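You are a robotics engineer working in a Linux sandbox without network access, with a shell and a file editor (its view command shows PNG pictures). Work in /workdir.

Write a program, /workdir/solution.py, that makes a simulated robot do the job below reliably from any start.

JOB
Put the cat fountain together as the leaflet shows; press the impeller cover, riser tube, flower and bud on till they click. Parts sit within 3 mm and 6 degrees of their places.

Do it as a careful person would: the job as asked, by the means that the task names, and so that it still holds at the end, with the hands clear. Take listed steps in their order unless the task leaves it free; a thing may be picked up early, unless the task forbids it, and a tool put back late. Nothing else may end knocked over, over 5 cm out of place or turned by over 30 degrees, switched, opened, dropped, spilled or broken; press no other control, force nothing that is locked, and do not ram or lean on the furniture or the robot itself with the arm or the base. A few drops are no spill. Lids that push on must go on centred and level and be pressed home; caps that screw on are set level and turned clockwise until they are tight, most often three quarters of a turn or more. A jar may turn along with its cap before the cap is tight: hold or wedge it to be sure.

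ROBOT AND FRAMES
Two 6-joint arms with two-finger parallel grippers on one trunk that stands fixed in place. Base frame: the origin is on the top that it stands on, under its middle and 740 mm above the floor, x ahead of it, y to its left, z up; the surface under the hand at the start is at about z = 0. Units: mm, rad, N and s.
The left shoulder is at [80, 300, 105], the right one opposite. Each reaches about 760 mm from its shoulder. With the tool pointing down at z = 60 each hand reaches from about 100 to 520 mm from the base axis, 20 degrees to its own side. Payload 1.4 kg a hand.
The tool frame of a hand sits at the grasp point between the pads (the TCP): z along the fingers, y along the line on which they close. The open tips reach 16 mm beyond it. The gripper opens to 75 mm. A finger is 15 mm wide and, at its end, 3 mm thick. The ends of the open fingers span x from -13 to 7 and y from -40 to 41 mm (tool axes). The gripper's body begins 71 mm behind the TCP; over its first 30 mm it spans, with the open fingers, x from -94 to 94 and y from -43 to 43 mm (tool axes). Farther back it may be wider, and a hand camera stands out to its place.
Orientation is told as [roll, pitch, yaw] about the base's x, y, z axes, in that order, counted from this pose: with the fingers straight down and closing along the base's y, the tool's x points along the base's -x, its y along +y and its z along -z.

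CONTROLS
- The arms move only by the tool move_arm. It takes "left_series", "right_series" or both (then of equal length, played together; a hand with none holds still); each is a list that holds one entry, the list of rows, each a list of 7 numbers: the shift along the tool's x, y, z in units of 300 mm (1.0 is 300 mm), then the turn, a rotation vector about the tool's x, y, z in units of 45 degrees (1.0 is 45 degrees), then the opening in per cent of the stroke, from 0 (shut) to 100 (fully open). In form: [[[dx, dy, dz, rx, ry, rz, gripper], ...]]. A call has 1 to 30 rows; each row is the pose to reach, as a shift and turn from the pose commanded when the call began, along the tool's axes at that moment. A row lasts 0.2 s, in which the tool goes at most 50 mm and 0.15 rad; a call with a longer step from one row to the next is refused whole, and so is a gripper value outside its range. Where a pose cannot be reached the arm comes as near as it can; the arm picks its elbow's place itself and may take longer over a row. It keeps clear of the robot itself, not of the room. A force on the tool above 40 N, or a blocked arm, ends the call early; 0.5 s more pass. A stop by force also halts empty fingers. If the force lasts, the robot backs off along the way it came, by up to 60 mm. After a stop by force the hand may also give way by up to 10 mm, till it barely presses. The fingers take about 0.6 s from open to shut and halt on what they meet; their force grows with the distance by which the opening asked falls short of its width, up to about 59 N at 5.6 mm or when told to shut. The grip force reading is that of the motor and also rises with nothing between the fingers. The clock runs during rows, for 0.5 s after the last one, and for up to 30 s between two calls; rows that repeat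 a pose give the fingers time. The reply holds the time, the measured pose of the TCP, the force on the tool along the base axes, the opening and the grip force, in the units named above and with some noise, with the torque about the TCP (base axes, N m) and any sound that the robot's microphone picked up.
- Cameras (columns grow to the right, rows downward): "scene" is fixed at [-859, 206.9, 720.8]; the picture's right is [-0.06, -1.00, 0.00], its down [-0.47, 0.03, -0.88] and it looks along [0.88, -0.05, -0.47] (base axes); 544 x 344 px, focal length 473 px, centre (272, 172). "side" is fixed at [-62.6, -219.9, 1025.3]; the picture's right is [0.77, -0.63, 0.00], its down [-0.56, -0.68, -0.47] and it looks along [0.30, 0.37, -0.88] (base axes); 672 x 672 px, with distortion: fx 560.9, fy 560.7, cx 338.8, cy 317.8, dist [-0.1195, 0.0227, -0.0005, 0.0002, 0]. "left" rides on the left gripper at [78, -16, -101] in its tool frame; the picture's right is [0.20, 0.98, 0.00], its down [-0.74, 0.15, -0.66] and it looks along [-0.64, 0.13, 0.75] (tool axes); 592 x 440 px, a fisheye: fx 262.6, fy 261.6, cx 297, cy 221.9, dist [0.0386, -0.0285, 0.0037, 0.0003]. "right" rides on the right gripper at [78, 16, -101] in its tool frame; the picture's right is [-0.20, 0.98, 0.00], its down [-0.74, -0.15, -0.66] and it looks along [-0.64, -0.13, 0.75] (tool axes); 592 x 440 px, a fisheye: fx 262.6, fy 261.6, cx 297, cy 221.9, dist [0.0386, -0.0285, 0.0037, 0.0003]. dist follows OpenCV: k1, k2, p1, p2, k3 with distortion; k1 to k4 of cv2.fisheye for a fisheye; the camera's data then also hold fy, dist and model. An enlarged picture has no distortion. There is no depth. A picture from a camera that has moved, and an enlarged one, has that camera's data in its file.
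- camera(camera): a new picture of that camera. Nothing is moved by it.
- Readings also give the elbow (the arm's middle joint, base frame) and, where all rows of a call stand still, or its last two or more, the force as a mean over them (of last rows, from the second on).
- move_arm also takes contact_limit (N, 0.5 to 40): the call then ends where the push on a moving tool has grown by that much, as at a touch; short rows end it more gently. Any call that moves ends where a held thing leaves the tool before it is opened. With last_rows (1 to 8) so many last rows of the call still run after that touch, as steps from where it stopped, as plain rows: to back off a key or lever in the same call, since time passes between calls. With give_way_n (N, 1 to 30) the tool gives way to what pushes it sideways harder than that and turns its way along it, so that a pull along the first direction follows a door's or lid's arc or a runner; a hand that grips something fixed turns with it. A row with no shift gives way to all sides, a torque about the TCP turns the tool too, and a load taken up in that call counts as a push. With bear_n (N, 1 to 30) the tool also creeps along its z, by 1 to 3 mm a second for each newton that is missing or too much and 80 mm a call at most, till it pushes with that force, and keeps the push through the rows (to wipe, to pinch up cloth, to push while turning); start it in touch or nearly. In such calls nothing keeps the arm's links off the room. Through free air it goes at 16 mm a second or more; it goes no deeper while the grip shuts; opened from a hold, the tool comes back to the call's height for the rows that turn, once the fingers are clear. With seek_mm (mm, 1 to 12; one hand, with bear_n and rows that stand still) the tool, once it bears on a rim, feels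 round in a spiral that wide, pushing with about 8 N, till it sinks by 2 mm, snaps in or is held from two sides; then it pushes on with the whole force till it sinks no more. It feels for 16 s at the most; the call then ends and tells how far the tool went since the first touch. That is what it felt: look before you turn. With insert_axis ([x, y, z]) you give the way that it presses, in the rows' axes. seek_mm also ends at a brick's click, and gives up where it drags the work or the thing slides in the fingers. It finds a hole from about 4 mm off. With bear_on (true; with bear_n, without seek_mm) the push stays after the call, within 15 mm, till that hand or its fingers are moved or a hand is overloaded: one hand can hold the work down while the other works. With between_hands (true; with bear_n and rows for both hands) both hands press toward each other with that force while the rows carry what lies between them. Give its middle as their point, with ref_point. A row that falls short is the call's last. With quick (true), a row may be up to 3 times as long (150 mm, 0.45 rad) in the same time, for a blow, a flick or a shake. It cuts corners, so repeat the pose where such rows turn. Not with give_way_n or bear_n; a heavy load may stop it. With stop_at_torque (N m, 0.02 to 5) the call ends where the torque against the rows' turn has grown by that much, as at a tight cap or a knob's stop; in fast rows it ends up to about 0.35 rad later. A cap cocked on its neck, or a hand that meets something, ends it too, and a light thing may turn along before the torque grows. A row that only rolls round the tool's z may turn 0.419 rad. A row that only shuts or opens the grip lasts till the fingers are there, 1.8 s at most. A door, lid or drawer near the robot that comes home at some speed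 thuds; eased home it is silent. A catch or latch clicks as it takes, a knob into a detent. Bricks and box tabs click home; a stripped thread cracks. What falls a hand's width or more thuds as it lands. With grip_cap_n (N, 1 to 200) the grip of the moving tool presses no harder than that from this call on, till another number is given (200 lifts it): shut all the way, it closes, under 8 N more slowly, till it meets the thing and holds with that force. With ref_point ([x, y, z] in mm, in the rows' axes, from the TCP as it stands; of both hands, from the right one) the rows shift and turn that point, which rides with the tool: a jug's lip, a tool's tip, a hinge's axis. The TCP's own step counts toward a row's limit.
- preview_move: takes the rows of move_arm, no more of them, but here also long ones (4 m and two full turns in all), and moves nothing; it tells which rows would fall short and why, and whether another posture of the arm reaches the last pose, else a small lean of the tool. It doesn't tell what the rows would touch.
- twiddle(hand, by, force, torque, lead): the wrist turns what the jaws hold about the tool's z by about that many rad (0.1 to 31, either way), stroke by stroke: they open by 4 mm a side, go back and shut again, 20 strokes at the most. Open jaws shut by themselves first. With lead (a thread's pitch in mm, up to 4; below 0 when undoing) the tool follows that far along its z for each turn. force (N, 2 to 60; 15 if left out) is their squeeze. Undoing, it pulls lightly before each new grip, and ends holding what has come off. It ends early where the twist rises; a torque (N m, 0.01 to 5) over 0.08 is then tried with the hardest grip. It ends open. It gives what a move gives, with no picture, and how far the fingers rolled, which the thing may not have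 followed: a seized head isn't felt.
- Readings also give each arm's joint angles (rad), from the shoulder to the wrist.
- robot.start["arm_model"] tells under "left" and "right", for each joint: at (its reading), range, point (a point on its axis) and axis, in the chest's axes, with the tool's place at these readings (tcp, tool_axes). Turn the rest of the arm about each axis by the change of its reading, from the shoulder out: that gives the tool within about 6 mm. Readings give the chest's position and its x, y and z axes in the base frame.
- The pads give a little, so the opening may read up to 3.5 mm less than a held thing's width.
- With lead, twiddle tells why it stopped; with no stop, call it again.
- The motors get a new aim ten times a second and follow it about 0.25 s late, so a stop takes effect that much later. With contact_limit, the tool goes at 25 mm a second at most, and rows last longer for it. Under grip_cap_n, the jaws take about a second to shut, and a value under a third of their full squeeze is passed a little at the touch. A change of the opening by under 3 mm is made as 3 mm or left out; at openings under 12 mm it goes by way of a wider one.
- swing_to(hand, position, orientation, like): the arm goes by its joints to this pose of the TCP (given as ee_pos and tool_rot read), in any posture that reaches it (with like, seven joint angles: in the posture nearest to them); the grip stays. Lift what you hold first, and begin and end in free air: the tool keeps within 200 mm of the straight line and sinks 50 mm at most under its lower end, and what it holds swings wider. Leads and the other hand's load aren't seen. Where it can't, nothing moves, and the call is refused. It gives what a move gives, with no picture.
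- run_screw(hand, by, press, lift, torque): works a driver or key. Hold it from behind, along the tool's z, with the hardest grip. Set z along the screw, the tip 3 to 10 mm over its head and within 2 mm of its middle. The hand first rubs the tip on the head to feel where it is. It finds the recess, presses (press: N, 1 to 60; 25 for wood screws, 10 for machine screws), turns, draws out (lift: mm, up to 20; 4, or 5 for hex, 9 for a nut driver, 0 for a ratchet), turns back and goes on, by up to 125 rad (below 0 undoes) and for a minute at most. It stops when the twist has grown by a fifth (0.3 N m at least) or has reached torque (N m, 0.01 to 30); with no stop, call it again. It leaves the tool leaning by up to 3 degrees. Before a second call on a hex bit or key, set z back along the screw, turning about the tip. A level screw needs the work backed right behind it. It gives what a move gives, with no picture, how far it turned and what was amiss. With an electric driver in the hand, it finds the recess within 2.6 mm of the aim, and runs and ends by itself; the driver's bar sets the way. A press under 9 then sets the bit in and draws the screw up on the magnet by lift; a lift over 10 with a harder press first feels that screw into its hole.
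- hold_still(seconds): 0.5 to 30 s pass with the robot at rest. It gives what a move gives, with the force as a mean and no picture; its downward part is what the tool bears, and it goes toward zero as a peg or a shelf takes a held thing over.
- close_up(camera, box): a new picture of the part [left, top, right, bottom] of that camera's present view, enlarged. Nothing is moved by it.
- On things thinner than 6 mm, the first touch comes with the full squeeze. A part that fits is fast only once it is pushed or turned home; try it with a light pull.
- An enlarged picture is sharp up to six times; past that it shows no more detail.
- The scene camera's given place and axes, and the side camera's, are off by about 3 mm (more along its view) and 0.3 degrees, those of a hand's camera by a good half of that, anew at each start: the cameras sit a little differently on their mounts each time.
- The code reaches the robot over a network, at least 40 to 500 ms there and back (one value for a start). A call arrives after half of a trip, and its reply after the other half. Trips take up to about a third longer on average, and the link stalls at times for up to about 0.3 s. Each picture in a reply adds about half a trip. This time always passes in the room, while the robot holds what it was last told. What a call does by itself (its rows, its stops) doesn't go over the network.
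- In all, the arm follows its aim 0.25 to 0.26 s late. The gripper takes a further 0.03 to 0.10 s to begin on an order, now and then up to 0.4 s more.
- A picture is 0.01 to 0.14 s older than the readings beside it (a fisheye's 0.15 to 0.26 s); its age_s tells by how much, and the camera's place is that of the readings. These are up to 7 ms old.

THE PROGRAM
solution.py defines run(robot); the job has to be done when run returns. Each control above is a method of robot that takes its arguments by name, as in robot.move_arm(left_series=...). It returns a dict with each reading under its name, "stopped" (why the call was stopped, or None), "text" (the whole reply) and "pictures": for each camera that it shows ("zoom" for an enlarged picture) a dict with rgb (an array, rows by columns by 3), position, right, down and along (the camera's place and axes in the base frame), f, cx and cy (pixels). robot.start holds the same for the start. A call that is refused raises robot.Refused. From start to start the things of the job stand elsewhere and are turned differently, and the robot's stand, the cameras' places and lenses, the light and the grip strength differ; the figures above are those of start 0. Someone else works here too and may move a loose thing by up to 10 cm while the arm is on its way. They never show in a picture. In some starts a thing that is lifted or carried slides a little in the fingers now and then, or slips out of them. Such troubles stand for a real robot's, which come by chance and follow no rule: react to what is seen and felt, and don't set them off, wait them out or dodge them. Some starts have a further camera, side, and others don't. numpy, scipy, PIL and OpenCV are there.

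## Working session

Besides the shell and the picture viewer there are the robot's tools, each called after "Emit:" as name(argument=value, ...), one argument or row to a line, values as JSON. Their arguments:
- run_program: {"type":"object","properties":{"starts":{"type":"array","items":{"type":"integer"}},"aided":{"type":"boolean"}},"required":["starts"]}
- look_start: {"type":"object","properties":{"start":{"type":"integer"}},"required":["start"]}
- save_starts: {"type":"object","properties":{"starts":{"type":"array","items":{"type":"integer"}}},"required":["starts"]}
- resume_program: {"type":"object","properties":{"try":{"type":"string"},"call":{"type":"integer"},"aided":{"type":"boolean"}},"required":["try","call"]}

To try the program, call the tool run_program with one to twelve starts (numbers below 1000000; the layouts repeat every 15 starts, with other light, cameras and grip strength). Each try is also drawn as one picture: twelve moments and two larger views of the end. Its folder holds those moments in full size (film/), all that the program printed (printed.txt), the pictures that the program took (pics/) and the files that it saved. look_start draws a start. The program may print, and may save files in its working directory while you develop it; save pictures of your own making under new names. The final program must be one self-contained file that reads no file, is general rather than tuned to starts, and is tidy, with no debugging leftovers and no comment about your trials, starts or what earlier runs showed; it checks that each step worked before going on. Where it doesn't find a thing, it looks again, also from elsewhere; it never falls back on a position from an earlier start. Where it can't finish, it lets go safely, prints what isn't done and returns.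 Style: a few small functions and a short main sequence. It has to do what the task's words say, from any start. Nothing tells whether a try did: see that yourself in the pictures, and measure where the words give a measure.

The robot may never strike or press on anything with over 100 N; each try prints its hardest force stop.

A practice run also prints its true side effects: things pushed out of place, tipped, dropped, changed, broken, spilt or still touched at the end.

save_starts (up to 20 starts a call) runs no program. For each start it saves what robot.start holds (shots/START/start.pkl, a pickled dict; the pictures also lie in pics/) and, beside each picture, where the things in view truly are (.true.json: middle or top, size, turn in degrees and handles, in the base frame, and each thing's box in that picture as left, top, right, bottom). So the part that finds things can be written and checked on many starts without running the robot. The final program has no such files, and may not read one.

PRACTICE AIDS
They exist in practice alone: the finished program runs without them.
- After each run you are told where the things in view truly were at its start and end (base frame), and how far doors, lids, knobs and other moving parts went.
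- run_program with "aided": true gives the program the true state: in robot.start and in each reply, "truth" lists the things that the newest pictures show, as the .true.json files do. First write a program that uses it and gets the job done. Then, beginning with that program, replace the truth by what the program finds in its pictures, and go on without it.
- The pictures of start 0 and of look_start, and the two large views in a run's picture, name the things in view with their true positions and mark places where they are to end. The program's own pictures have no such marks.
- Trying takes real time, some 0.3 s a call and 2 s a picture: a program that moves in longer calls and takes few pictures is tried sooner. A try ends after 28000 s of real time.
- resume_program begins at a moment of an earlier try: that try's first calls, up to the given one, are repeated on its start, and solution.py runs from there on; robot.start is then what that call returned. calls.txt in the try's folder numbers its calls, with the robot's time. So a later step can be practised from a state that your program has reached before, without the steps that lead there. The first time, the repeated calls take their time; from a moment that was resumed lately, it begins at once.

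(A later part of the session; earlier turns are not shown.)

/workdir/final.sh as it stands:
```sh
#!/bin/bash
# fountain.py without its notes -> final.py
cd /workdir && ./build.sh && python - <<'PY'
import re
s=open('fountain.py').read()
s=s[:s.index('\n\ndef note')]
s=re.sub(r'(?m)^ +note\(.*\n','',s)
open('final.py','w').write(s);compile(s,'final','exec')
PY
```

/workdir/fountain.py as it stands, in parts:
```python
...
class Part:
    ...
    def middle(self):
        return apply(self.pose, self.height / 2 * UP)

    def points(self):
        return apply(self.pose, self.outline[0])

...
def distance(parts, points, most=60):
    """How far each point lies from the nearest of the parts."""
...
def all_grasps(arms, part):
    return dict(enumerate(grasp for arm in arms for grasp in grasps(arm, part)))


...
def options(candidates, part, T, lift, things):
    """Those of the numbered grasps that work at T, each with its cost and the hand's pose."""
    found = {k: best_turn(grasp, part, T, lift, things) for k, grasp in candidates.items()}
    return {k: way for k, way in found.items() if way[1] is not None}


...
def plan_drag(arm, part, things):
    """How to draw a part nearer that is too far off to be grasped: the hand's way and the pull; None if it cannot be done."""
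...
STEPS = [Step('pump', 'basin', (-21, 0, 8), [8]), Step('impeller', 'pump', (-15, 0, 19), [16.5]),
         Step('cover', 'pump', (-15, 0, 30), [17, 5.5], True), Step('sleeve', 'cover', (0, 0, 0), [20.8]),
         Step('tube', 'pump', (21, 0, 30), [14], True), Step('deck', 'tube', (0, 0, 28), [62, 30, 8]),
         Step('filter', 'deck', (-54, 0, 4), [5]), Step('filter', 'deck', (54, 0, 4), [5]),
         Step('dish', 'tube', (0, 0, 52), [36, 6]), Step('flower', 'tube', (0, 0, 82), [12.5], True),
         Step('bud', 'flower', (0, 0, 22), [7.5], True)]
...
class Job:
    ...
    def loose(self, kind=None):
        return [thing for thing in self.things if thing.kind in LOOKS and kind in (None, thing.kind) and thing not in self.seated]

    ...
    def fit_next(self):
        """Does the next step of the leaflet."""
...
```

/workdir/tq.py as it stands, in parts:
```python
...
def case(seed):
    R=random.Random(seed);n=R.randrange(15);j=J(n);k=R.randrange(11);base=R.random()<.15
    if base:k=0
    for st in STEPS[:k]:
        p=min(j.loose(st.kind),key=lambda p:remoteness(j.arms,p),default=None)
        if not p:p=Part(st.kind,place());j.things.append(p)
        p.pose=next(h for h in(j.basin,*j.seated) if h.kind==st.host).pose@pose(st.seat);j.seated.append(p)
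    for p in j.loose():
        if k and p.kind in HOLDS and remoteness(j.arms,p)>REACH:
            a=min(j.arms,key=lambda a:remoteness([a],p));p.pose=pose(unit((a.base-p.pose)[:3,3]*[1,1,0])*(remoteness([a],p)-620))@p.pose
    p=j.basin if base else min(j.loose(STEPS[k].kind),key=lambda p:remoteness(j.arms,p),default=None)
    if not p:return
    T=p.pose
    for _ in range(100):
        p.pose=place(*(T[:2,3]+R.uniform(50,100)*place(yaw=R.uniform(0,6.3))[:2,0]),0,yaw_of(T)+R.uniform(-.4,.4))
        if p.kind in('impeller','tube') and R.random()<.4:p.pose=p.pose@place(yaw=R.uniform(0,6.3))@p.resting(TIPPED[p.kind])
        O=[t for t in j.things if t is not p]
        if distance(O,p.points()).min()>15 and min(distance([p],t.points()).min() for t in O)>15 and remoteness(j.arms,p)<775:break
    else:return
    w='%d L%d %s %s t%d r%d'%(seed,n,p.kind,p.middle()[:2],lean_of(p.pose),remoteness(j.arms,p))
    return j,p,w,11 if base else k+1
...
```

```bash
cd /workdir; sleep 100; awk '{t=$NF+0; if(t>20)print}' tq.log; wc -l tq.log; pkill -f bg/tq.py; sed -i 's/min()>15/min()>11/g; s/for t in O)>15/for t in O)>11/' tq.py; cat > bg.sh <<'EOF'
#!/bin/bash
# bg.sh a b c: planner test on both CPUs
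cd /workdir; pkill -f bg/tq.py; cp fountain.py tq.py tp.py bg/; export OMP_NUM_THREADS=1 PYTHONPATH=$PYTHONPATH:/workdir
nohup nice -n 19 python bg/tq.py $1 $2 > tq.log 2>&1 &
nohup nice -n 19 python bg/tq.py $2 $3 > tq2.log 2>&1 &
EOF
chmod +x bg.sh; ./bg.sh 0 300 600; sleep 460; cat tq.log tq2.log | grep '!!'; wc -l tq.log tq2.log
```

```text
2 L13 basin [251. 272.] t0 r196 fi:L49 fi:L6 di:L6 fl:L12 bu:L24  30s
4 L3 basin [286. 117.] t0 r292 fi:R12 fi:R24 di:L12 fl:L12 bu:R32  22s
31 L0 basin [298.  98.] t0 r313 fi:L24 di:L12 fl:L40 fl:L12 bu:R24  33s
32 L1 basin [320. 370.] t0 r271 fi:L0 di:L6 fl:L40 fl:L12 bu:L20  34s
37 L10 basin [439.  85.] t0 r436 fi:L12 di:L18 fl:L40 fl:L24 bu:L20  37s
42 L10 basin [460. 100.] t0 r447 fi:L18 di:L18 fl:L40 fl:L24 bu:L30  34s
43 tq.log
29 L8 impeller [574. 234.] t78 r515 !! there is no way to stand the impeller up 0s
321 L4 basin [242. 302.] t0 r186 !! no hand reaches the place of the pump 1s
353 L1 impeller [ 16. -88.] t78 r217 !! there is no way to stand the impeller up 0s
  56 tq.log
  60 tq2.log
 116 total
```

```bash
cd /workdir; sleep 575; wc -l tq.log tq2.log | tail -1
```

```text
  265 total
```

```bash
cd /workdir; sleep 575; wc -l tq.log tq2.log | tail -1
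```

```text
  416 total
```

```bash
cd /workdir; sleep 575; cat tq.log tq2.log | grep '!!'; wc -l tq.log tq2.log | tail -1; cat tq.log tq2.log | grep -c basin
```

```text
29 L8 impeller [574. 234.] t78 r515 !! there is no way to stand the impeller up 0s
321 L4 basin [242. 302.] t0 r186 !! no hand reaches the place of the pump 1s
353 L1 impeller [ 16. -88.] t78 r217 !! there is no way to stand the impeller up 0s
389 L10 bud [ -38. -100.] t0 r224 !! the left arm finds no free way 21s
390 L9 basin [377.  44.] t0 r408 pu:L0 !! no hand reaches the impeller 2s
429 L9 impeller [433. -11.] t78 r469 !! there is no way to stand the impeller up 0s
437 L8 basin [443. 186.] t0 r400 drag pu:L46 pu:L12 !! no hand reaches the impeller 4s
  573 total
84
```

```bash
cd /workdir; cat tq.log tq2.log | grep -c t78; cat > t56.py <<'EOF'
from tq import *
ims=[]
for seed in map(int,sys.argv[1:]):
    j,p,w,end=case(seed)
    try:
        while len(j.seated)<end:j.fit_next()
        print(w,'ok',*j.log[-6:]);continue
    except Trouble as x:e=str(x)
    p=j.loose(STEPS[len(j.seated)].kind)[0];E=all_grasps(j.arms,p);near=[t for t in j.things if t is not p and distance([t],p.middle()[None],200)<150]
    print(w,e,'| without:',[(t and t.kind,len(options(E,p,p.pose,30,[u for u in j.things if u is not t]))) for t in [None]+near],'drag',[bool(plan_drag(a,p,j.things)) for a in j.arms],flush=True)
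    im=np.full((400,400,3),255,np.uint8)
    for t in j.things:
        for x,y,z in t.points()-p.middle():cv2.circle(im,(int(200-y*.8),int(200-x*.8)),1,(0,0,255) if t is p else (0,0,0))
    cv2.putText(im,str(seed),(5,20),0,.6,(255,0,0));im[:,0]=0;ims.append(im)
if ims:cv2.imwrite('v/a.png',np.vstack([np.hstack((ims+[0*ims[0]]*4)[k:k+4]) for k in range(0,len(ims),4)]))
EOF
OMP_NUM_THREADS=1 python t56.py 29 321 353 389 390 429 437
```

```text
17
29 L8 impeller [574. 234.] t78 r515 there is no way to stand the impeller up | without: [(None, 0), ('basin', 2), ('pump', 0), ('deck', 0)] drag [False, False]
321 L4 basin [242. 302.] t0 r186 no hand reaches the place of the pump | without: [(None, 116), ('stand', 116), ('leaflet', 116)] drag [True, True]
353 L1 impeller [ 16. -88.] t78 r217 there is no way to stand the impeller up | without: [(None, 0), ('bud', 0), ('trunk', 7), ('foot', 3)] drag [False, False]
389 L10 bud [ -38. -100.] t0 r224 the left arm finds no free way | without: [(None, 20), ('trunk', 28), ('foot', 20)] drag [False, False]
390 L9 basin [377.  44.] t0 r408 no hand reaches the impeller | without: [(None, 0), ('basin', 29), ('pump', 0), ('dish', 0), ('stand', 0), ('leaflet', 13)] drag [False, True]
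429 L9 impeller [433. -11.] t78 r469 there is no way to stand the impeller up | without: [(None, 0), ('basin', 4), ('pump', 0), ('cover', 0), ('stand', 0), ('leaflet', 0)] drag [False, True]
437 L8 basin [443. 186.] t0 r400 no hand reaches the impeller | without: [(None, 0), ('basin', 10), ('pump', 0), ('cover', 0), ('bud', 0), ('leaflet', 0)] drag [False, True]
```

View /workdir/v/a.png

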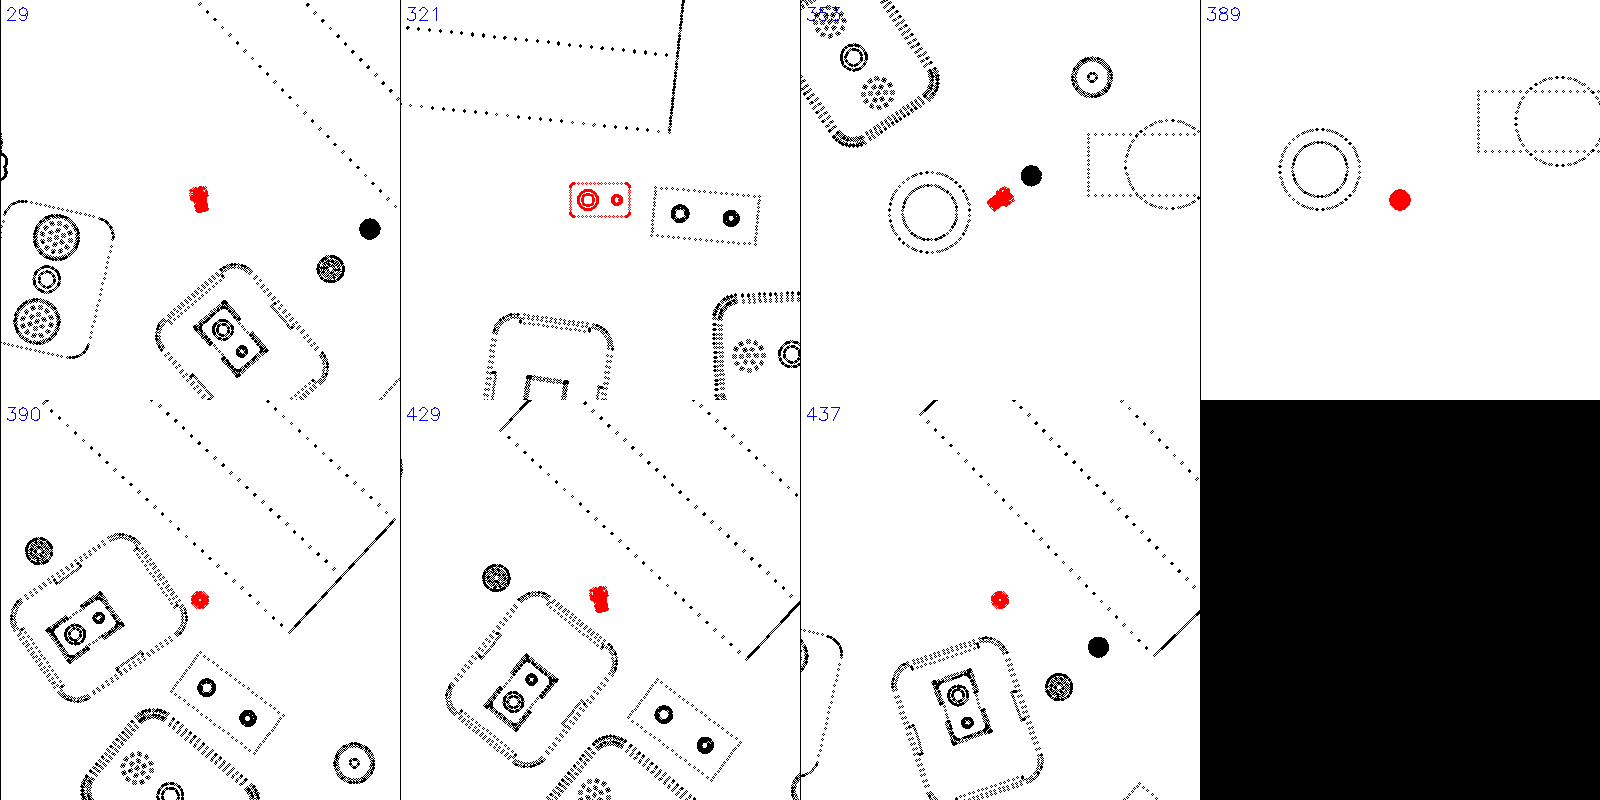

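```bash
cd /workdir && cmp solution.py final_054.py && echo same && wc -l solution.py && ls && diff <(./final.sh >/dev/null 2>&1; cat final.py) final_054.py
```

```text
same
1579 solution.py
__pycache__
bf.py
bg
bg.sh
build.sh
cache
ck.txt
cv.py
dev.py
dims.py
ds.py
e1.py
ed.py
ev.log
ev.py
ev.sh
ev2.py
ev3.py
ev4.log
ev4.py
exp.txt
exps.py
fd.py
fd2.py
final.py
final.sh
final_044.py
final_050.py
final_054.py
fountain.py
fr.pkl
fr.py
fr2.py
fw.py
gh.py
harness.py
hs.py
kk.py
lay.py
lg.sh
lo.py
m.py
mv.py
nb.py
nb2.py
nb3.py
o1.txt
o2.txt
old
pf.py
pics
pl.py
pl.sh
poses.pkl
rf.py
rp.py
rs.pkl
rs.py
runs
s10.py
s11.py
s12.py
s5.py
s6.py
s7.py
s8.py
s9.py
sc.py
sc2.py
sc3.py
sc4.py
shots
sl.py
sm.sh
so.py
sol_dev.py
solution.py
sq.py
sq2.py
src
src_028
src_034
src_041
src_043
src_044
src_048
st.py
start0
sv.py
t.py
t1.py
t2.py
t3.py
t4.py
t5.py
t50.py
t51.py
t52.py
t53.py
t54.py
t55.py
t56.py
t6.py
t7.py
tj.py
tp.py
tq.log
tq.py
tq2.log
tr.py
tt.py
upto.txt
v
y3.py
ye.py
ye2.py
909c909
<     steep = {k: grasp for k, grasp in every.items() if lean_of(grasp.pose) < (54 if grasp.pose[0, 2] < 0 else 25)}
---
>     steep = {k: grasp for k, grasp in every.items() if lean_of(grasp.pose) < 54}
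914c914
<         for spot in spots if all(way[0] > extra + 10 for way in found) else ():
---
>         for spot in spots if min(found, default=[np.inf])[0] > extra + 10 else ():
917,919c917,918
<             if k is not None:
<                 onward = [way[0] for way in options(steep, part, stop, 30, things).values()] if angle > 25 else [0]
<                 found += [(cost + extra + more, k, stop) for more in onward]
---
>             if k is not None and (angle < 25 or options(steep, part, stop, 30, things)):
>                 found.append((cost + extra, len(found), k, stop))
922c921
<     _, k, stop = min(found, key=lambda way: way[0])
---
>     _, _, k, stop = min(found)
```

```bash
cd /workdir; wc -l src/*; grep -n "too_far" src/*
```

```text
   60 src/a_base.py
  364 src/b_arm.py
  157 src/c_parts.py
  136 src/d_see.py
  298 src/e_plan.py
  115 src/f_find.py
  471 src/g_act.py
 1601 total
src/e_plan.py:252:def too_far(arms, part, things, due):
src/g_act.py:159:        for part in [part for part in parts if too_far(self.arms, part, self.things, part is due)]:
```

```bash
cd /workdir && sed -n 640,1010p final.py
```

```text
        slope = slope @ np.array([twist(inv(part.pose) @ start @ pose(*(basis @ (x + 1e-4 * e)).reshape(2, 3))) for e in np.eye(6)]).T * 1e4
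        offset, width = offset + (slope @ x)[:, None], np.hypot(reach / 12, 0.6 * pixel)
        for blur in (4, 4, 3, 3, 2, 2, 2, 2, 3):
            share = weight / (1 + ((offset - (slope @ x)[:, None]) / (blur * width[:, None])) ** 2) ** 2
            target, trust = offset[np.arange(len(share)), share.argmax(1)], share.max(1) / width ** 2 / 6
            x = np.linalg.solve(slope.T * trust @ slope + np.eye(6), slope.T @ (trust * target))
        part.pose = start @ pose(*(basis @ x).reshape(2, 3))
    return share.max(1).mean()


def fit(part, views, parts, spread, frame, searches=SEARCHES[:1]):
    """Moves the part till its edges lie on those in the views. Returns the share of them that is found there.

    spread tells how far it may be off: mm along and degrees about the axes of frame.
    """
    start, rng, parts = part.pose, np.random.default_rng(0), [part] + [p for p in parts if p is not part]
    F, found = inv(start) @ frame, (0, start)
    basis = np.array([twist(F @ pose(*(1e-4 * e).reshape(2, 3)) @ inv(F)) * 1e4
                      for e in np.diag(np.r_[spread[:3], np.radians(spread[3:])])]).T
    for scope in np.array(searches):
        doubt, best = max(*(scope * spread)[:3], np.radians(max((scope * spread)[3:5])) * part.radius), np.zeros((1, 6))
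        part.pose = start
        for size in (1, 0.3, 0.1)[:2 + (doubt > 2.5)]:
            tries = best + size * scope * rng.normal(size=(1 + int(2000 / len(views) / len(best)), *best.shape))
            tries = np.vstack([best, tries.reshape(-1, 6)])
            score = sum(likeness(part, view, parts, tries @ basis.T, max(doubt * size / 3, 0.25)) for view in views)
            best = tries[np.argsort(score.max() * (tries ** 2).sum(1) / 100 - score)[:10]]
        share = settle(part, views, parts, start, basis, best[0])
        found = max(found, (share, part.pose), key=lambda pair: pair[0])
        if found[0] > 0.62:
            break
    share, part.pose = found
    return share


def matches(views):
    """Features that two views share: the two views' numbers and the two rays, for each."""
    sift, features, found = cv2.SIFT_create(1200, contrastThreshold=0.02), [], []
    for view in views:
        keys, codes = sift.detectAndCompute(cv2.cvtColor(view.rgb, cv2.COLOR_RGB2GRAY), None)
        ways = rays(view.lens, np.array([key.pt for key in keys]) - 0.25)
        keep = view.shows(apply(view.pose, ways))
        features.append((ways[keep], np.sqrt(codes / codes.sum(1, keepdims=True))[keep]))
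    for (i, (u, a)), (j, (v, b)) in itertools.combinations(enumerate(features), 2):
        if min(len(u), len(v)) < 8:
            continue
        alike = a @ b.T
        other, (second, first) = alike.argmax(1), 1 - np.sort(alike, 1)[:, -2:].T
        v = v[other]
        skew = np.cross(u @ views[i].pose[:3, :3].T, v @ views[j].pose[:3, :3].T) @ unit((views[i].pose - views[j].pose)[:3, 3])
        good = (first < 0.6 * second) & (alike.argmax(0)[other] == np.arange(len(u))) & (abs(skew) < 0.2)
        found += [(i, j, p, q) for p, q in zip(u[good], v[good])]
    return [np.array(column) for column in zip(*found)]


def calibrate(arms, views):
    """Finds the arms' errors: those with which the rays to shared features meet."""
    i, j, u, v = matches(views)
    crowd = 1 + np.bincount(i * len(views) + j)[i * len(views) + j] / 15

    def misses(x):
        for arm, sizes in zip(arms, x.reshape(2, -1)):
            arm.correct(sizes)
        for view in views:
            view.pose = view.arm.hand(view.links) @ view.arm.mount
        C = np.array([view.pose for view in views])
        p, q, base = np.einsum('nab,nb->na', C[i, :3, :3], u), np.einsum('nab,nb->na', C[j, :3, :3], v), (C[i] - C[j])[:, :3, 3]
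        return (np.cross(p, q) * base).sum(1) / np.hypot(norm(np.cross(base, p), axis=1), norm(np.cross(base, q), axis=1))

    x = np.zeros(36)
    for scale in np.r_[np.geomspace(0.08, 0.002, 22), [0.002] * 4]:
        miss = misses(x)
        slope = np.array([misses(x + 1e-4 * e) - miss for e in np.eye(36)]) * 1e4
        trust = 1 / (1 + (miss / scale) ** 2) ** 2 / scale ** 2 / crowd
        x -= np.linalg.solve(slope * trust @ slope.T + np.eye(36), slope @ (trust * miss) + x)
    return int((abs(misses(x)) < 0.003).sum())


# ---------------------------------------------------------------- planning

# Where a part is gripped: the spot (x, y, height of the fingertips), the width there, the force, the headings that fit.
# A rough hold serves only to fetch the part from afar.
Hold = collections.namedtuple('Hold', 'spot width force headings rough', defaults=((0,), False))
HOLDS = {
    'pump': [Hold((0, 0, 13), 42, 40, (0, 180)), Hold((9, 0, 13), 42, 40, (180,)), Hold((21, 0, 31.5), 12, 55, range(0, 360, 30), True),
             Hold((21, 0, 70), 18, 55, range(0, 360, 30))],
    'impeller': [Hold((0, 0, 17), 19.5, 25)],
    'cover': [Hold((0, 0, 5), 32, 50)],
    'sleeve': [Hold((0, 0, 7), 47, 5)],
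    'tube': [Hold((0, 0, 34), 18, 55)],
    'deck': [Hold((0, 0, 9.5), 32, 55, range(0, 180, 15))],
    'filter': [Hold((0, 0, 8), 49, 25)],
    'dish': [Hold((0, 0, 11.5), 32, 55, range(0, 180, 15))],
    'flower': [Hold((0, 0, 20), 12, 55)],
    'bud': [Hold((0, 0, 2.5), 23, 50)],
}
Grasp = collections.namedtuple('Grasp', 'arm pose width force rough cost aside', defaults=(0,))


def grasps(arm, part):
    """The ways to hold the part, with the hand's pose in the part's frame.

    A toppled part is taken by the very tips. Close to the arm's foot the hand leans far inward and stands aside,
    so that one finger sweeps the part to the other.
    """
    toppled = lean_of(part.pose) > 25
    tilts = (-53, -46, -39, -32, -20, 0, 20, 32, 39, 46, 53, *range(70, 291, 20)) if toppled else \
        (0, 6, 12, 18, 24, 32, 40, 46, 49, 51, 52, 53, -10, -20, -30, INWARD)
    for spot, width, force, headings, rough in (hold for hold in HOLDS[part.kind] if hold.spot[2] < part.height):
        for heading, tilt in itertools.product(headings, tilts):
            t = np.radians(tilt)
            rise, back = (3, 13) if toppled else (8 * np.cos(t) + 6 * abs(np.sin(t)), 8)
            G = place(*spot, np.radians(heading)) @ pose((3, 0, rise + 1.6) if tilt == INWARD else rise * UP, (0, -t, 0))
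            for aside in (34.5 - width / 2, width / 2 - 34.5) if tilt == INWARD else [0]:
                yield Grasp(arm, G @ place(z=back), width, force, rough or abs(tilt) > 32,
                            0 if toppled else (tilt / 15) ** 2 + 4 * rough, aside)


def all_grasps(arms, part):
    return dict(enumerate(grasp for arm in arms for grasp in grasps(arm, part)))


def gap(grasp):
    return min(grasp.width + 18 + 2 * abs(grasp.aside), 75)


def crowding(arm, q, T, balls, things):
    """How near the arm comes to the things and the table with its hand at T; infinite if it touches."""
    hand, (shoulder, links) = np.c_[apply(T, balls[:, :3]), balls[:, 3]], np.split(arm.arm_balls(q), [3])
    own, other = np.vstack([hand, links]), arm.other.parked
    room = np.minimum(distance(things, own[:, :3], 70), own[:, 2])
    room = np.minimum(room, (cdist(own[:, :3], other[:, :3]) - other[:, 3] - 15).min(1))
    room[:len(hand)] = np.minimum(room[:len(hand)], cdist(hand[:, :3], links[:3, :3]).min(1) - 45)
    room -= own[:, 3]
    at_shoulder = distance([thing for thing in things if thing.kind != 'foot'], shoulder[:, :3]).min() - 46.5
    if min(room.min(), at_shoulder) < 0:
        return np.inf
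    return 12 * np.exp(-(room + 14 * (norm(own[:, :3] - T[:3, 3], axis=1) < 45)).min() / 7) + 5 * np.exp(-at_shoulder / 1.5)


def strain(q):
    """How near a posture lies to the ends of the wrist's travel and of the arm's reach."""
    return (q[5] / 1.8) ** 4 + q[4] ** 2 + 4 * np.exp((q[3] - LIMITS[1, 3]) / 0.08) + 30 * np.exp((STRAIGHT - q[2]) / 0.15)


def hidden(part, eye, things):
    """From 0 to 1, how much one of the large things comes between the part and the eye."""
    return 1 - max(distance([thing for thing in things if thing.radius > 60], np.linspace(part.middle(), eye, 40)[8:], 12).min(), 0) / 12


def raised(arm, T, height):
    """The pose that far above T. Close to the arm's foot it also lies farther out, clear of the upper arm."""
    out = (T - arm.foot)[:3, 3] * [1, 1, 0]
    return pose(height * (UP + 0.7 * unit(out) * (norm(out) < 125))) @ T


def best_turn(grasp, part, T, lift, things):
    """The best of the hand's poses that hold the part at T, as (cost, pose); it has to be free to rise by lift."""
    arm, best, balls, count = grasp.arm, (np.inf, None), grasp.arm.hand_balls(gap(grasp)), TURNS.get(part.kind, 24)
    others, aside, part = [thing for thing in things if thing is not part], place(y=grasp.aside * (T is part.pose)), part.at(T)
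    for k in range(count):
        hand = T @ place(yaw=2 * np.pi * k / count) @ grasp.pose @ aside
        cost = 5 * sum(norm((hand - failed)[:3, 3]) < 60 and norm((hand - failed)[:3, :3]) < 0.7 for failed in arm.failures)
        for P, worth in (raised(arm, hand, lift), 15), (hand, 6):
            q = arm.solve(P, 0.045)
            cost += np.inf if q is None else strain(q)
            if cost < best[0]:
                cost += crowding(arm, q, P, balls, [*others, part]) + worth * hidden(part, (P @ arm.mount)[:3, 3], others)
        if cost < best[0] and arm.allows(q, gap(grasp)):
            best = cost, hand
    return best


def options(candidates, part, T, lift, things):
    """Those of the numbered grasps that work at T, each with its cost and the hand's pose."""
    found = {k: best_turn(grasp, part, T, lift, things) for k, grasp in candidates.items()}
    return {k: way for k, way in found.items() if way[1] is not None}


def hover(arm, T, height):
    """The pose that far above T, or as far above as the arm gets."""
    return next((P for P in (raised(arm, T, z) for z in np.arange(height, 0, -2)) if arm.solve(P, 0.01) is not None), T)


def column(arm, T, balls, level):
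    """Postures that raise the hand from T till all of it is above the level, leaning outward where it has to."""
    path = []
    for _ in range(60):
        if (apply(T, balls[:, :3])[:, 2] - balls[:, 3]).min() > level:
            break
        q = arm.solve(raised(arm, T, 15))
        if q is None:
            T = pose(T[:3, 3], 0.04 * unit(np.cross((T - arm.foot)[:3, 3], UP))) @ pose(-T[:3, 3]) @ T
        else:
            T, path = raised(arm, T, 15), path + [q]
    return path


def route(arm, goal, things):
    """Postures that lead up and over everything, and those that then lead down to the goal."""
    balls, rng = arm.hand_balls(max(arm.grip, arm.opening)), np.random.default_rng(0)
    if arm.load:
        points = apply(arm.held, arm.load.outline[0][::1 + len(arm.load.outline[0]) // 150])
        balls, things = np.vstack([balls, np.c_[points, 0 * points[:, 0]]]), [thing for thing in things if thing is not arm.load]

    def crowd(q):
        return crowding(arm, q, arm.hand(arm.links(q)), balls, things)

    def climb(T):
        path = column(arm, T, balls, max(thing.top() for thing in things if thing.height < 100) + 25)
        return [q for k, q in itertools.takewhile(lambda step: step[0] < 2 or crowd(step[1]) < np.inf, enumerate(path))]

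    if arm.solve(goal, 0) is None:
        raise Trouble('the %s arm does not reach' % arm.name)
    up, down = [arm.q] + climb(arm.hand()), climb(goal)[::-1] + [arm.solve(goal, 0)]
    a, b = up[-1], down[0]
    ends = [(q, min(crowd(q), 12)) for q in (a, b)]
    for attempt in range(400):
        pull, scatter = rng.random() * min(attempt / 8, 1) * np.array([0, 1, 1, 1, 1, 0]), min(attempt / 200, 0.5)
        stops = [a, *(q + pull * (PARK - q) + scatter * rng.normal(size=6) for q in (0.85 * a + 0.15 * b, 0.15 * a + 0.85 * b)), b]
        stops[1:3] = np.clip(stops[1:3], LIMITS[0] + 0.03, LIMITS[1] - 0.03)
        path = [q for u, v in zip(stops, stops[1:]) for q in between(u, v, 0.6)]
        if all(crowd(q) <= max(0.5 + attempt / 100, *(1.2 * c for end, c in ends if norm(q - end) < 0.25), 0) for q in path[:-1]):
            return up[1:] + path, down[1:]
    raise Trouble('the %s arm finds no free way' % arm.name)


def free_spots(part, things, table, near):
    """Upright poses on the table with room for the part, the roomy ones near the given point first."""
    size = part.radius if lean_of(part.pose) > 25 else norm(part.outline[0][:, :2], axis=1).max()
    room = distance([thing for thing in things if thing is not part], table + 5 * UP, size + 50) - size
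    order = np.argsort(norm(table - near, axis=1) - 6 * room)
    taken = []
    for point in table[order][room[order] > 15]:
        if all(norm(point - other) > 45 for other in taken):
            taken.append(point)
            yield from (place(*point, yaw_of(part.pose) + turn) for turn in (0, 1, -1, 2, -2)[:5 if part.kind in TURNS else 1])


def cheapest(every, here, there, weight):
    """The cost and the number of the best grasp that works both here and there."""
    return min([(here[k][0] + there[k][0] + weight * every[k].cost, k) for k in here if k in there], default=(np.inf, None))


def plan_carry(arms, part, seat, lift, things, table):
    """The next carry on an upright part's way to its seat: the grasp, the hand's pose, and a stop on the table if one is needed."""
    every = all_grasps(arms, part)
    first = options(every, part, part.pose, 30, things)
    last = options({k: grasp for k, grasp in every.items() if not grasp.rough}, part, seat, lift, things)
    if not first or not last:
        raise Trouble('no hand reaches the %s' % (part.kind if last else 'place of the ' + part.kind))
    ranks = [sorted((way[0] + weight * every[k].cost, k) for k, way in ways.items())[:10] for ways, weight in ((first, 1), (last, 3))]
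    (cost, choice), stop = cheapest(every, first, last, 3), None
    for count, spot in enumerate(free_spots(part, things, table, 0.7 * seat[:3, 3] + 0.3 * part.pose[:3, 3])):
        if cost < DETOUR + ranks[0][0][0] + ranks[1][0][0] + 1 + count / 3:
            break
        there = options({k: every[k] for _, k in ranks[0] + ranks[1]}, part, spot, 30, things)
        (to, k), (on, _) = cheapest(every, first, there, 1), cheapest(every, there, last, 3)
        if DETOUR + to + on < cost:
            cost, choice, stop = DETOUR + to + on, k, spot
    if choice is None:
        raise Trouble('there is no way to bring the %s to its place' % part.kind)
    return every[choice], first[choice][1], stop


def plan_righting(arms, part, things, table):
    """A carry that stands a toppled part up, or nearly so, or else lays it down where it can be stood up."""
    every = all_grasps(arms, part)
    first = options(every, part, part.pose, 30, things)
    steep = {k: grasp for k, grasp in every.items() if lean_of(grasp.pose) < (54 if grasp.pose[0, 2] < 0 else 25)}
    spots = list(itertools.islice(free_spots(part, things, table, part.middle() * [0, 0.5, 0] + [380, 0, 0]), 12))
    found = []
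    for angle, turn, extra in [(0, 0, 0), *((20, turn, 10) for turn in range(6) if part.height < 25),
                               *((TIPPED.get(part.kind, 0), turn, 25) for turn in range(6))]:
        for spot in spots if all(way[0] > extra + 10 for way in found) else ():
            stop = spot @ place(yaw=turn) @ part.resting(angle)
            cost, k = cheapest(every, first, options({k: every[k] for k in first}, part, stop, 30, things), 0)
            if k is not None:
                onward = [way[0] for way in options(steep, part, stop, 30, things).values()] if angle > 25 else [0]
                found += [(cost + extra + more, k, stop) for more in onward]
    if not found:
        raise Trouble('there is no way to stand the %s up' % part.kind)
    _, k, stop = min(found, key=lambda way: way[0])
    return every[k], first[k][1], stop


def far_holds(part):
    """Ways to pinch a far part with the hand rolled so that its camera clears the table, each with its cost.

    A way lists the hand's poses and openings up to the pinch, and last those for letting go. They are told from the table
    under the part's middle, with x ahead. The flower is taken by a petal, the sleeve by its near wall.
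    On a filter the shut fingers only press, at its far edge if they get there.
    """
    edge = part.kind if part.kind in ('flower', 'sleeve', 'filter') and lean_of(part.pose) < 25 else None
    width, top = min(hold.width for hold in HOLDS[part.kind]) + 10, np.ptp(part.points()[:, 2])
    for tilt, roll, side in grid((56, 60, 63, 66, 72, 80), [1.57] if edge else (0.35, 0.6, 0.75, 0.9, 1.2), (1, -1)):
        x, z = 30 if tilt < 66 else -8, 17 * np.sin(np.radians(tilt))
        tips = {'flower': [(-38, z + 2, 28), (-31, z + 1.4, 28), (-16, z - 3, 28), (-16, z, 28)],
                'sleeve': [(-30, 21, 21), (-14.5, 19, 21), (-14.5, 9, 21), (-33, 10, 21), (-26.5, 7, 11), (-28, 9, 30)],
                'filter': [(x - 10, 34, 0), (x - 4, 26, 0), (x, 7, 0), (x, 7, 0)],
                None: [(-4, 1.7 * top, width), (-2, 1.4 * top, width), (4, 0.55 * top, width), (4, 0.55 * top, width)]}[edge]
        tilts = np.radians([tilt] * (len(tips) - 1) + [52 if edge == 'sleeve' else tilt])
        way = [(pose((x, 0, z), (0, -t, 0)) @ place(z=16, yaw=roll * side), opening) for (x, z, opening), t in zip(tips, tilts)]
        yield way, 4 * roll + {'flower': abs(tilt - 66) / 7, None: max(tilt - 66, 0) / 3}.get(edge, tilt - 56)


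def plan_drag(arm, part, things):
    """How to draw a part nearer that is too far off to be grasped: the hand's way and the pull; None if it cannot be done."""
    x, y, _ = part.middle() - arm.base[:3, 3]
    ahead = place(*part.middle()[:2], part.points()[:, 2].min(), np.arctan2(y, x))
    others, best = [thing for thing in things if thing is not part], (np.inf, None)
    for way, extra in far_holds(part):
        for heading, bearing, end in grid((0, -0.3, 0.3), (0, -0.5, 0.5), (-60, -20)):
            hands, balls = [ahead @ place(yaw=heading) @ hand for hand, _ in way], arm.hand_balls(way[0][1])
            pull = (ahead @ place(yaw=bearing))[:3, 0] * (end + min(REACH - np.hypot(x, y), 0)) / np.cos(bearing)
            cost = np.inf if any(arm.solve(hand, 0) is None for hand in hands) else extra + 2 * abs(heading) + 2 * abs(bearing) + end / 10
            for shift in (pose(share * pull + (5 - ahead[2, 3]) * UP) for share in np.linspace(0, 1, 5) if cost < best[0]):
                hand, room = shift @ hands[2], distance(others, apply(shift, part.points())).min()
                q = arm.solve(hand) if room > 8 else None
                cost += np.inf if q is None else (strain(q) + crowding(arm, q, hand, balls, others) + 100 / room) / 3
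            if cost < best[0]:
                best = cost, ([(hand, opening) for hand, (_, opening) in zip(hands, way)], pull)
    return best[1]


def remoteness(arms, part):
    return min(norm(part.middle() - arm.base[:3, 3]) for arm in arms)


def too_far(arms, part, things, due):
    """Whether the part lies beyond the arms' grasp. If it is due to be taken, what stands in the way counts too."""
    away = remoteness(arms, part)
    return away > REACH or due and away > REACH - 100 and not options(all_grasps(arms, part), part, part.pose, 30, things)


def leeway(arm, start, goal, host):
    """How near the load comes to the host on the hand's straight way from the start to the goal."""
    return min(distance([arm.load.at(arm.hand(arm.links(q)) @ arm.held)], host.points()).min() for q in arm.line(goal, 6, start))


def lookout(arm, goal, host, things):
    """A pose near the goal from which the load does not hide the top of its host. Leaning outward, the hand gets higher."""
    balls, others = arm.hand_balls(arm.opening), [thing for thing in things if thing is not arm.load]
    mouth = apply(host.pose, host.height * UP) + 12 * unit(grid((-1, 0, 1), (-1, 0, 1), [0])) + UP
    outward, high = unit(np.cross((goal - arm.foot)[:3, 3], UP)), hover(arm, goal, 28)
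    moves = grid(*[np.arange(-165, 166, 15)] * 2, (18, 28, 45), (0, 0.12, 0.24))
    for *shift, lean in sorted(moves, key=lambda v: norm(v[:2]) + 2 * abs(v[2] - 28) + 400 * v[3]):
        T = pose(goal[:3, 3] + shift, lean * outward) @ pose(-goal[:3, 3]) @ goal
        q, load, seen = arm.solve(T), arm.load.at(T @ arm.held), apply(inv(T @ arm.mount), mouth)
        if (q is not None and apply(inv(T), mouth)[:, 0].max() < 0 and framed(arm.lens(), seen, 15).all()
                and in_sight([load], mouth, (T @ arm.mount)[:3, 3]).all() and distance(others, load.points()).min() > 10
                and crowding(arm, q, T, balls, others) < 4 and leeway(arm, T, high, host) > 11):
            return T
    return hover(arm, goal, 40)


REACH = 675                                            # mm from its foot up to which an arm grasps what is on the table
INWARD = -38                                           # degrees, the farthest that a hand leans toward its own foot
DETOUR = 8
PARK = np.array([0.6, -0.4, 0.15, -0.15, 0, 0])
SURVEY = [(0, -0.1, -0.2, -0.15, 0, 0), (0.6, -0.47, 0.28, -0.31, 0.1, -1.1), (0.16, -0.33, -0.27, -0.12, 0.17, -1.9),
          (-0.76, -0.2, 0.25, -0.2, 0.67, -1.9), (-0.6, -0.2, 0, -0.15, -0.3, -0.3), (-0.34, -0.26, 0.07, -0.23, 0.26, 1.2),
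          (0.6, -0.3, 0.2, -0.2, -0.6, 1.85), (-0.55, 0.5, -1.08, -0.12, 0.21, 1.9), (-0.83, -0.06, 0, -0.3, -0.27, 1.85),
          (-0.89, -0.03, 0.06, -0.28, 0.37, 1.6)]
# gates: the heights over its seat at which a part has to get past a rim.
Step = collections.namedtuple('Step', 'kind host seat gates clicks', defaults=(False,))
STEPS = [Step('pump', 'basin', (-21, 0, 8), [8]), Step('impeller', 'pump', (-15, 0, 19), [16.5]),
         Step('cover', 'pump', (-15, 0, 30), [17, 5.5], True), Step('sleeve', 'cover', (0, 0, 0), [20.8]),
         Step('tube', 'pump', (21, 0, 30), [14], True), Step('deck', 'tube', (0, 0, 28), [62, 30, 8]),
         Step('filter', 'deck', (-54, 0, 4), [5]), Step('filter', 'deck', (54, 0, 4), [5]),
         Step('dish', 'tube', (0, 0, 52), [36, 6]), Step('flower', 'tube', (0, 0, 82), [12.5], True),
```

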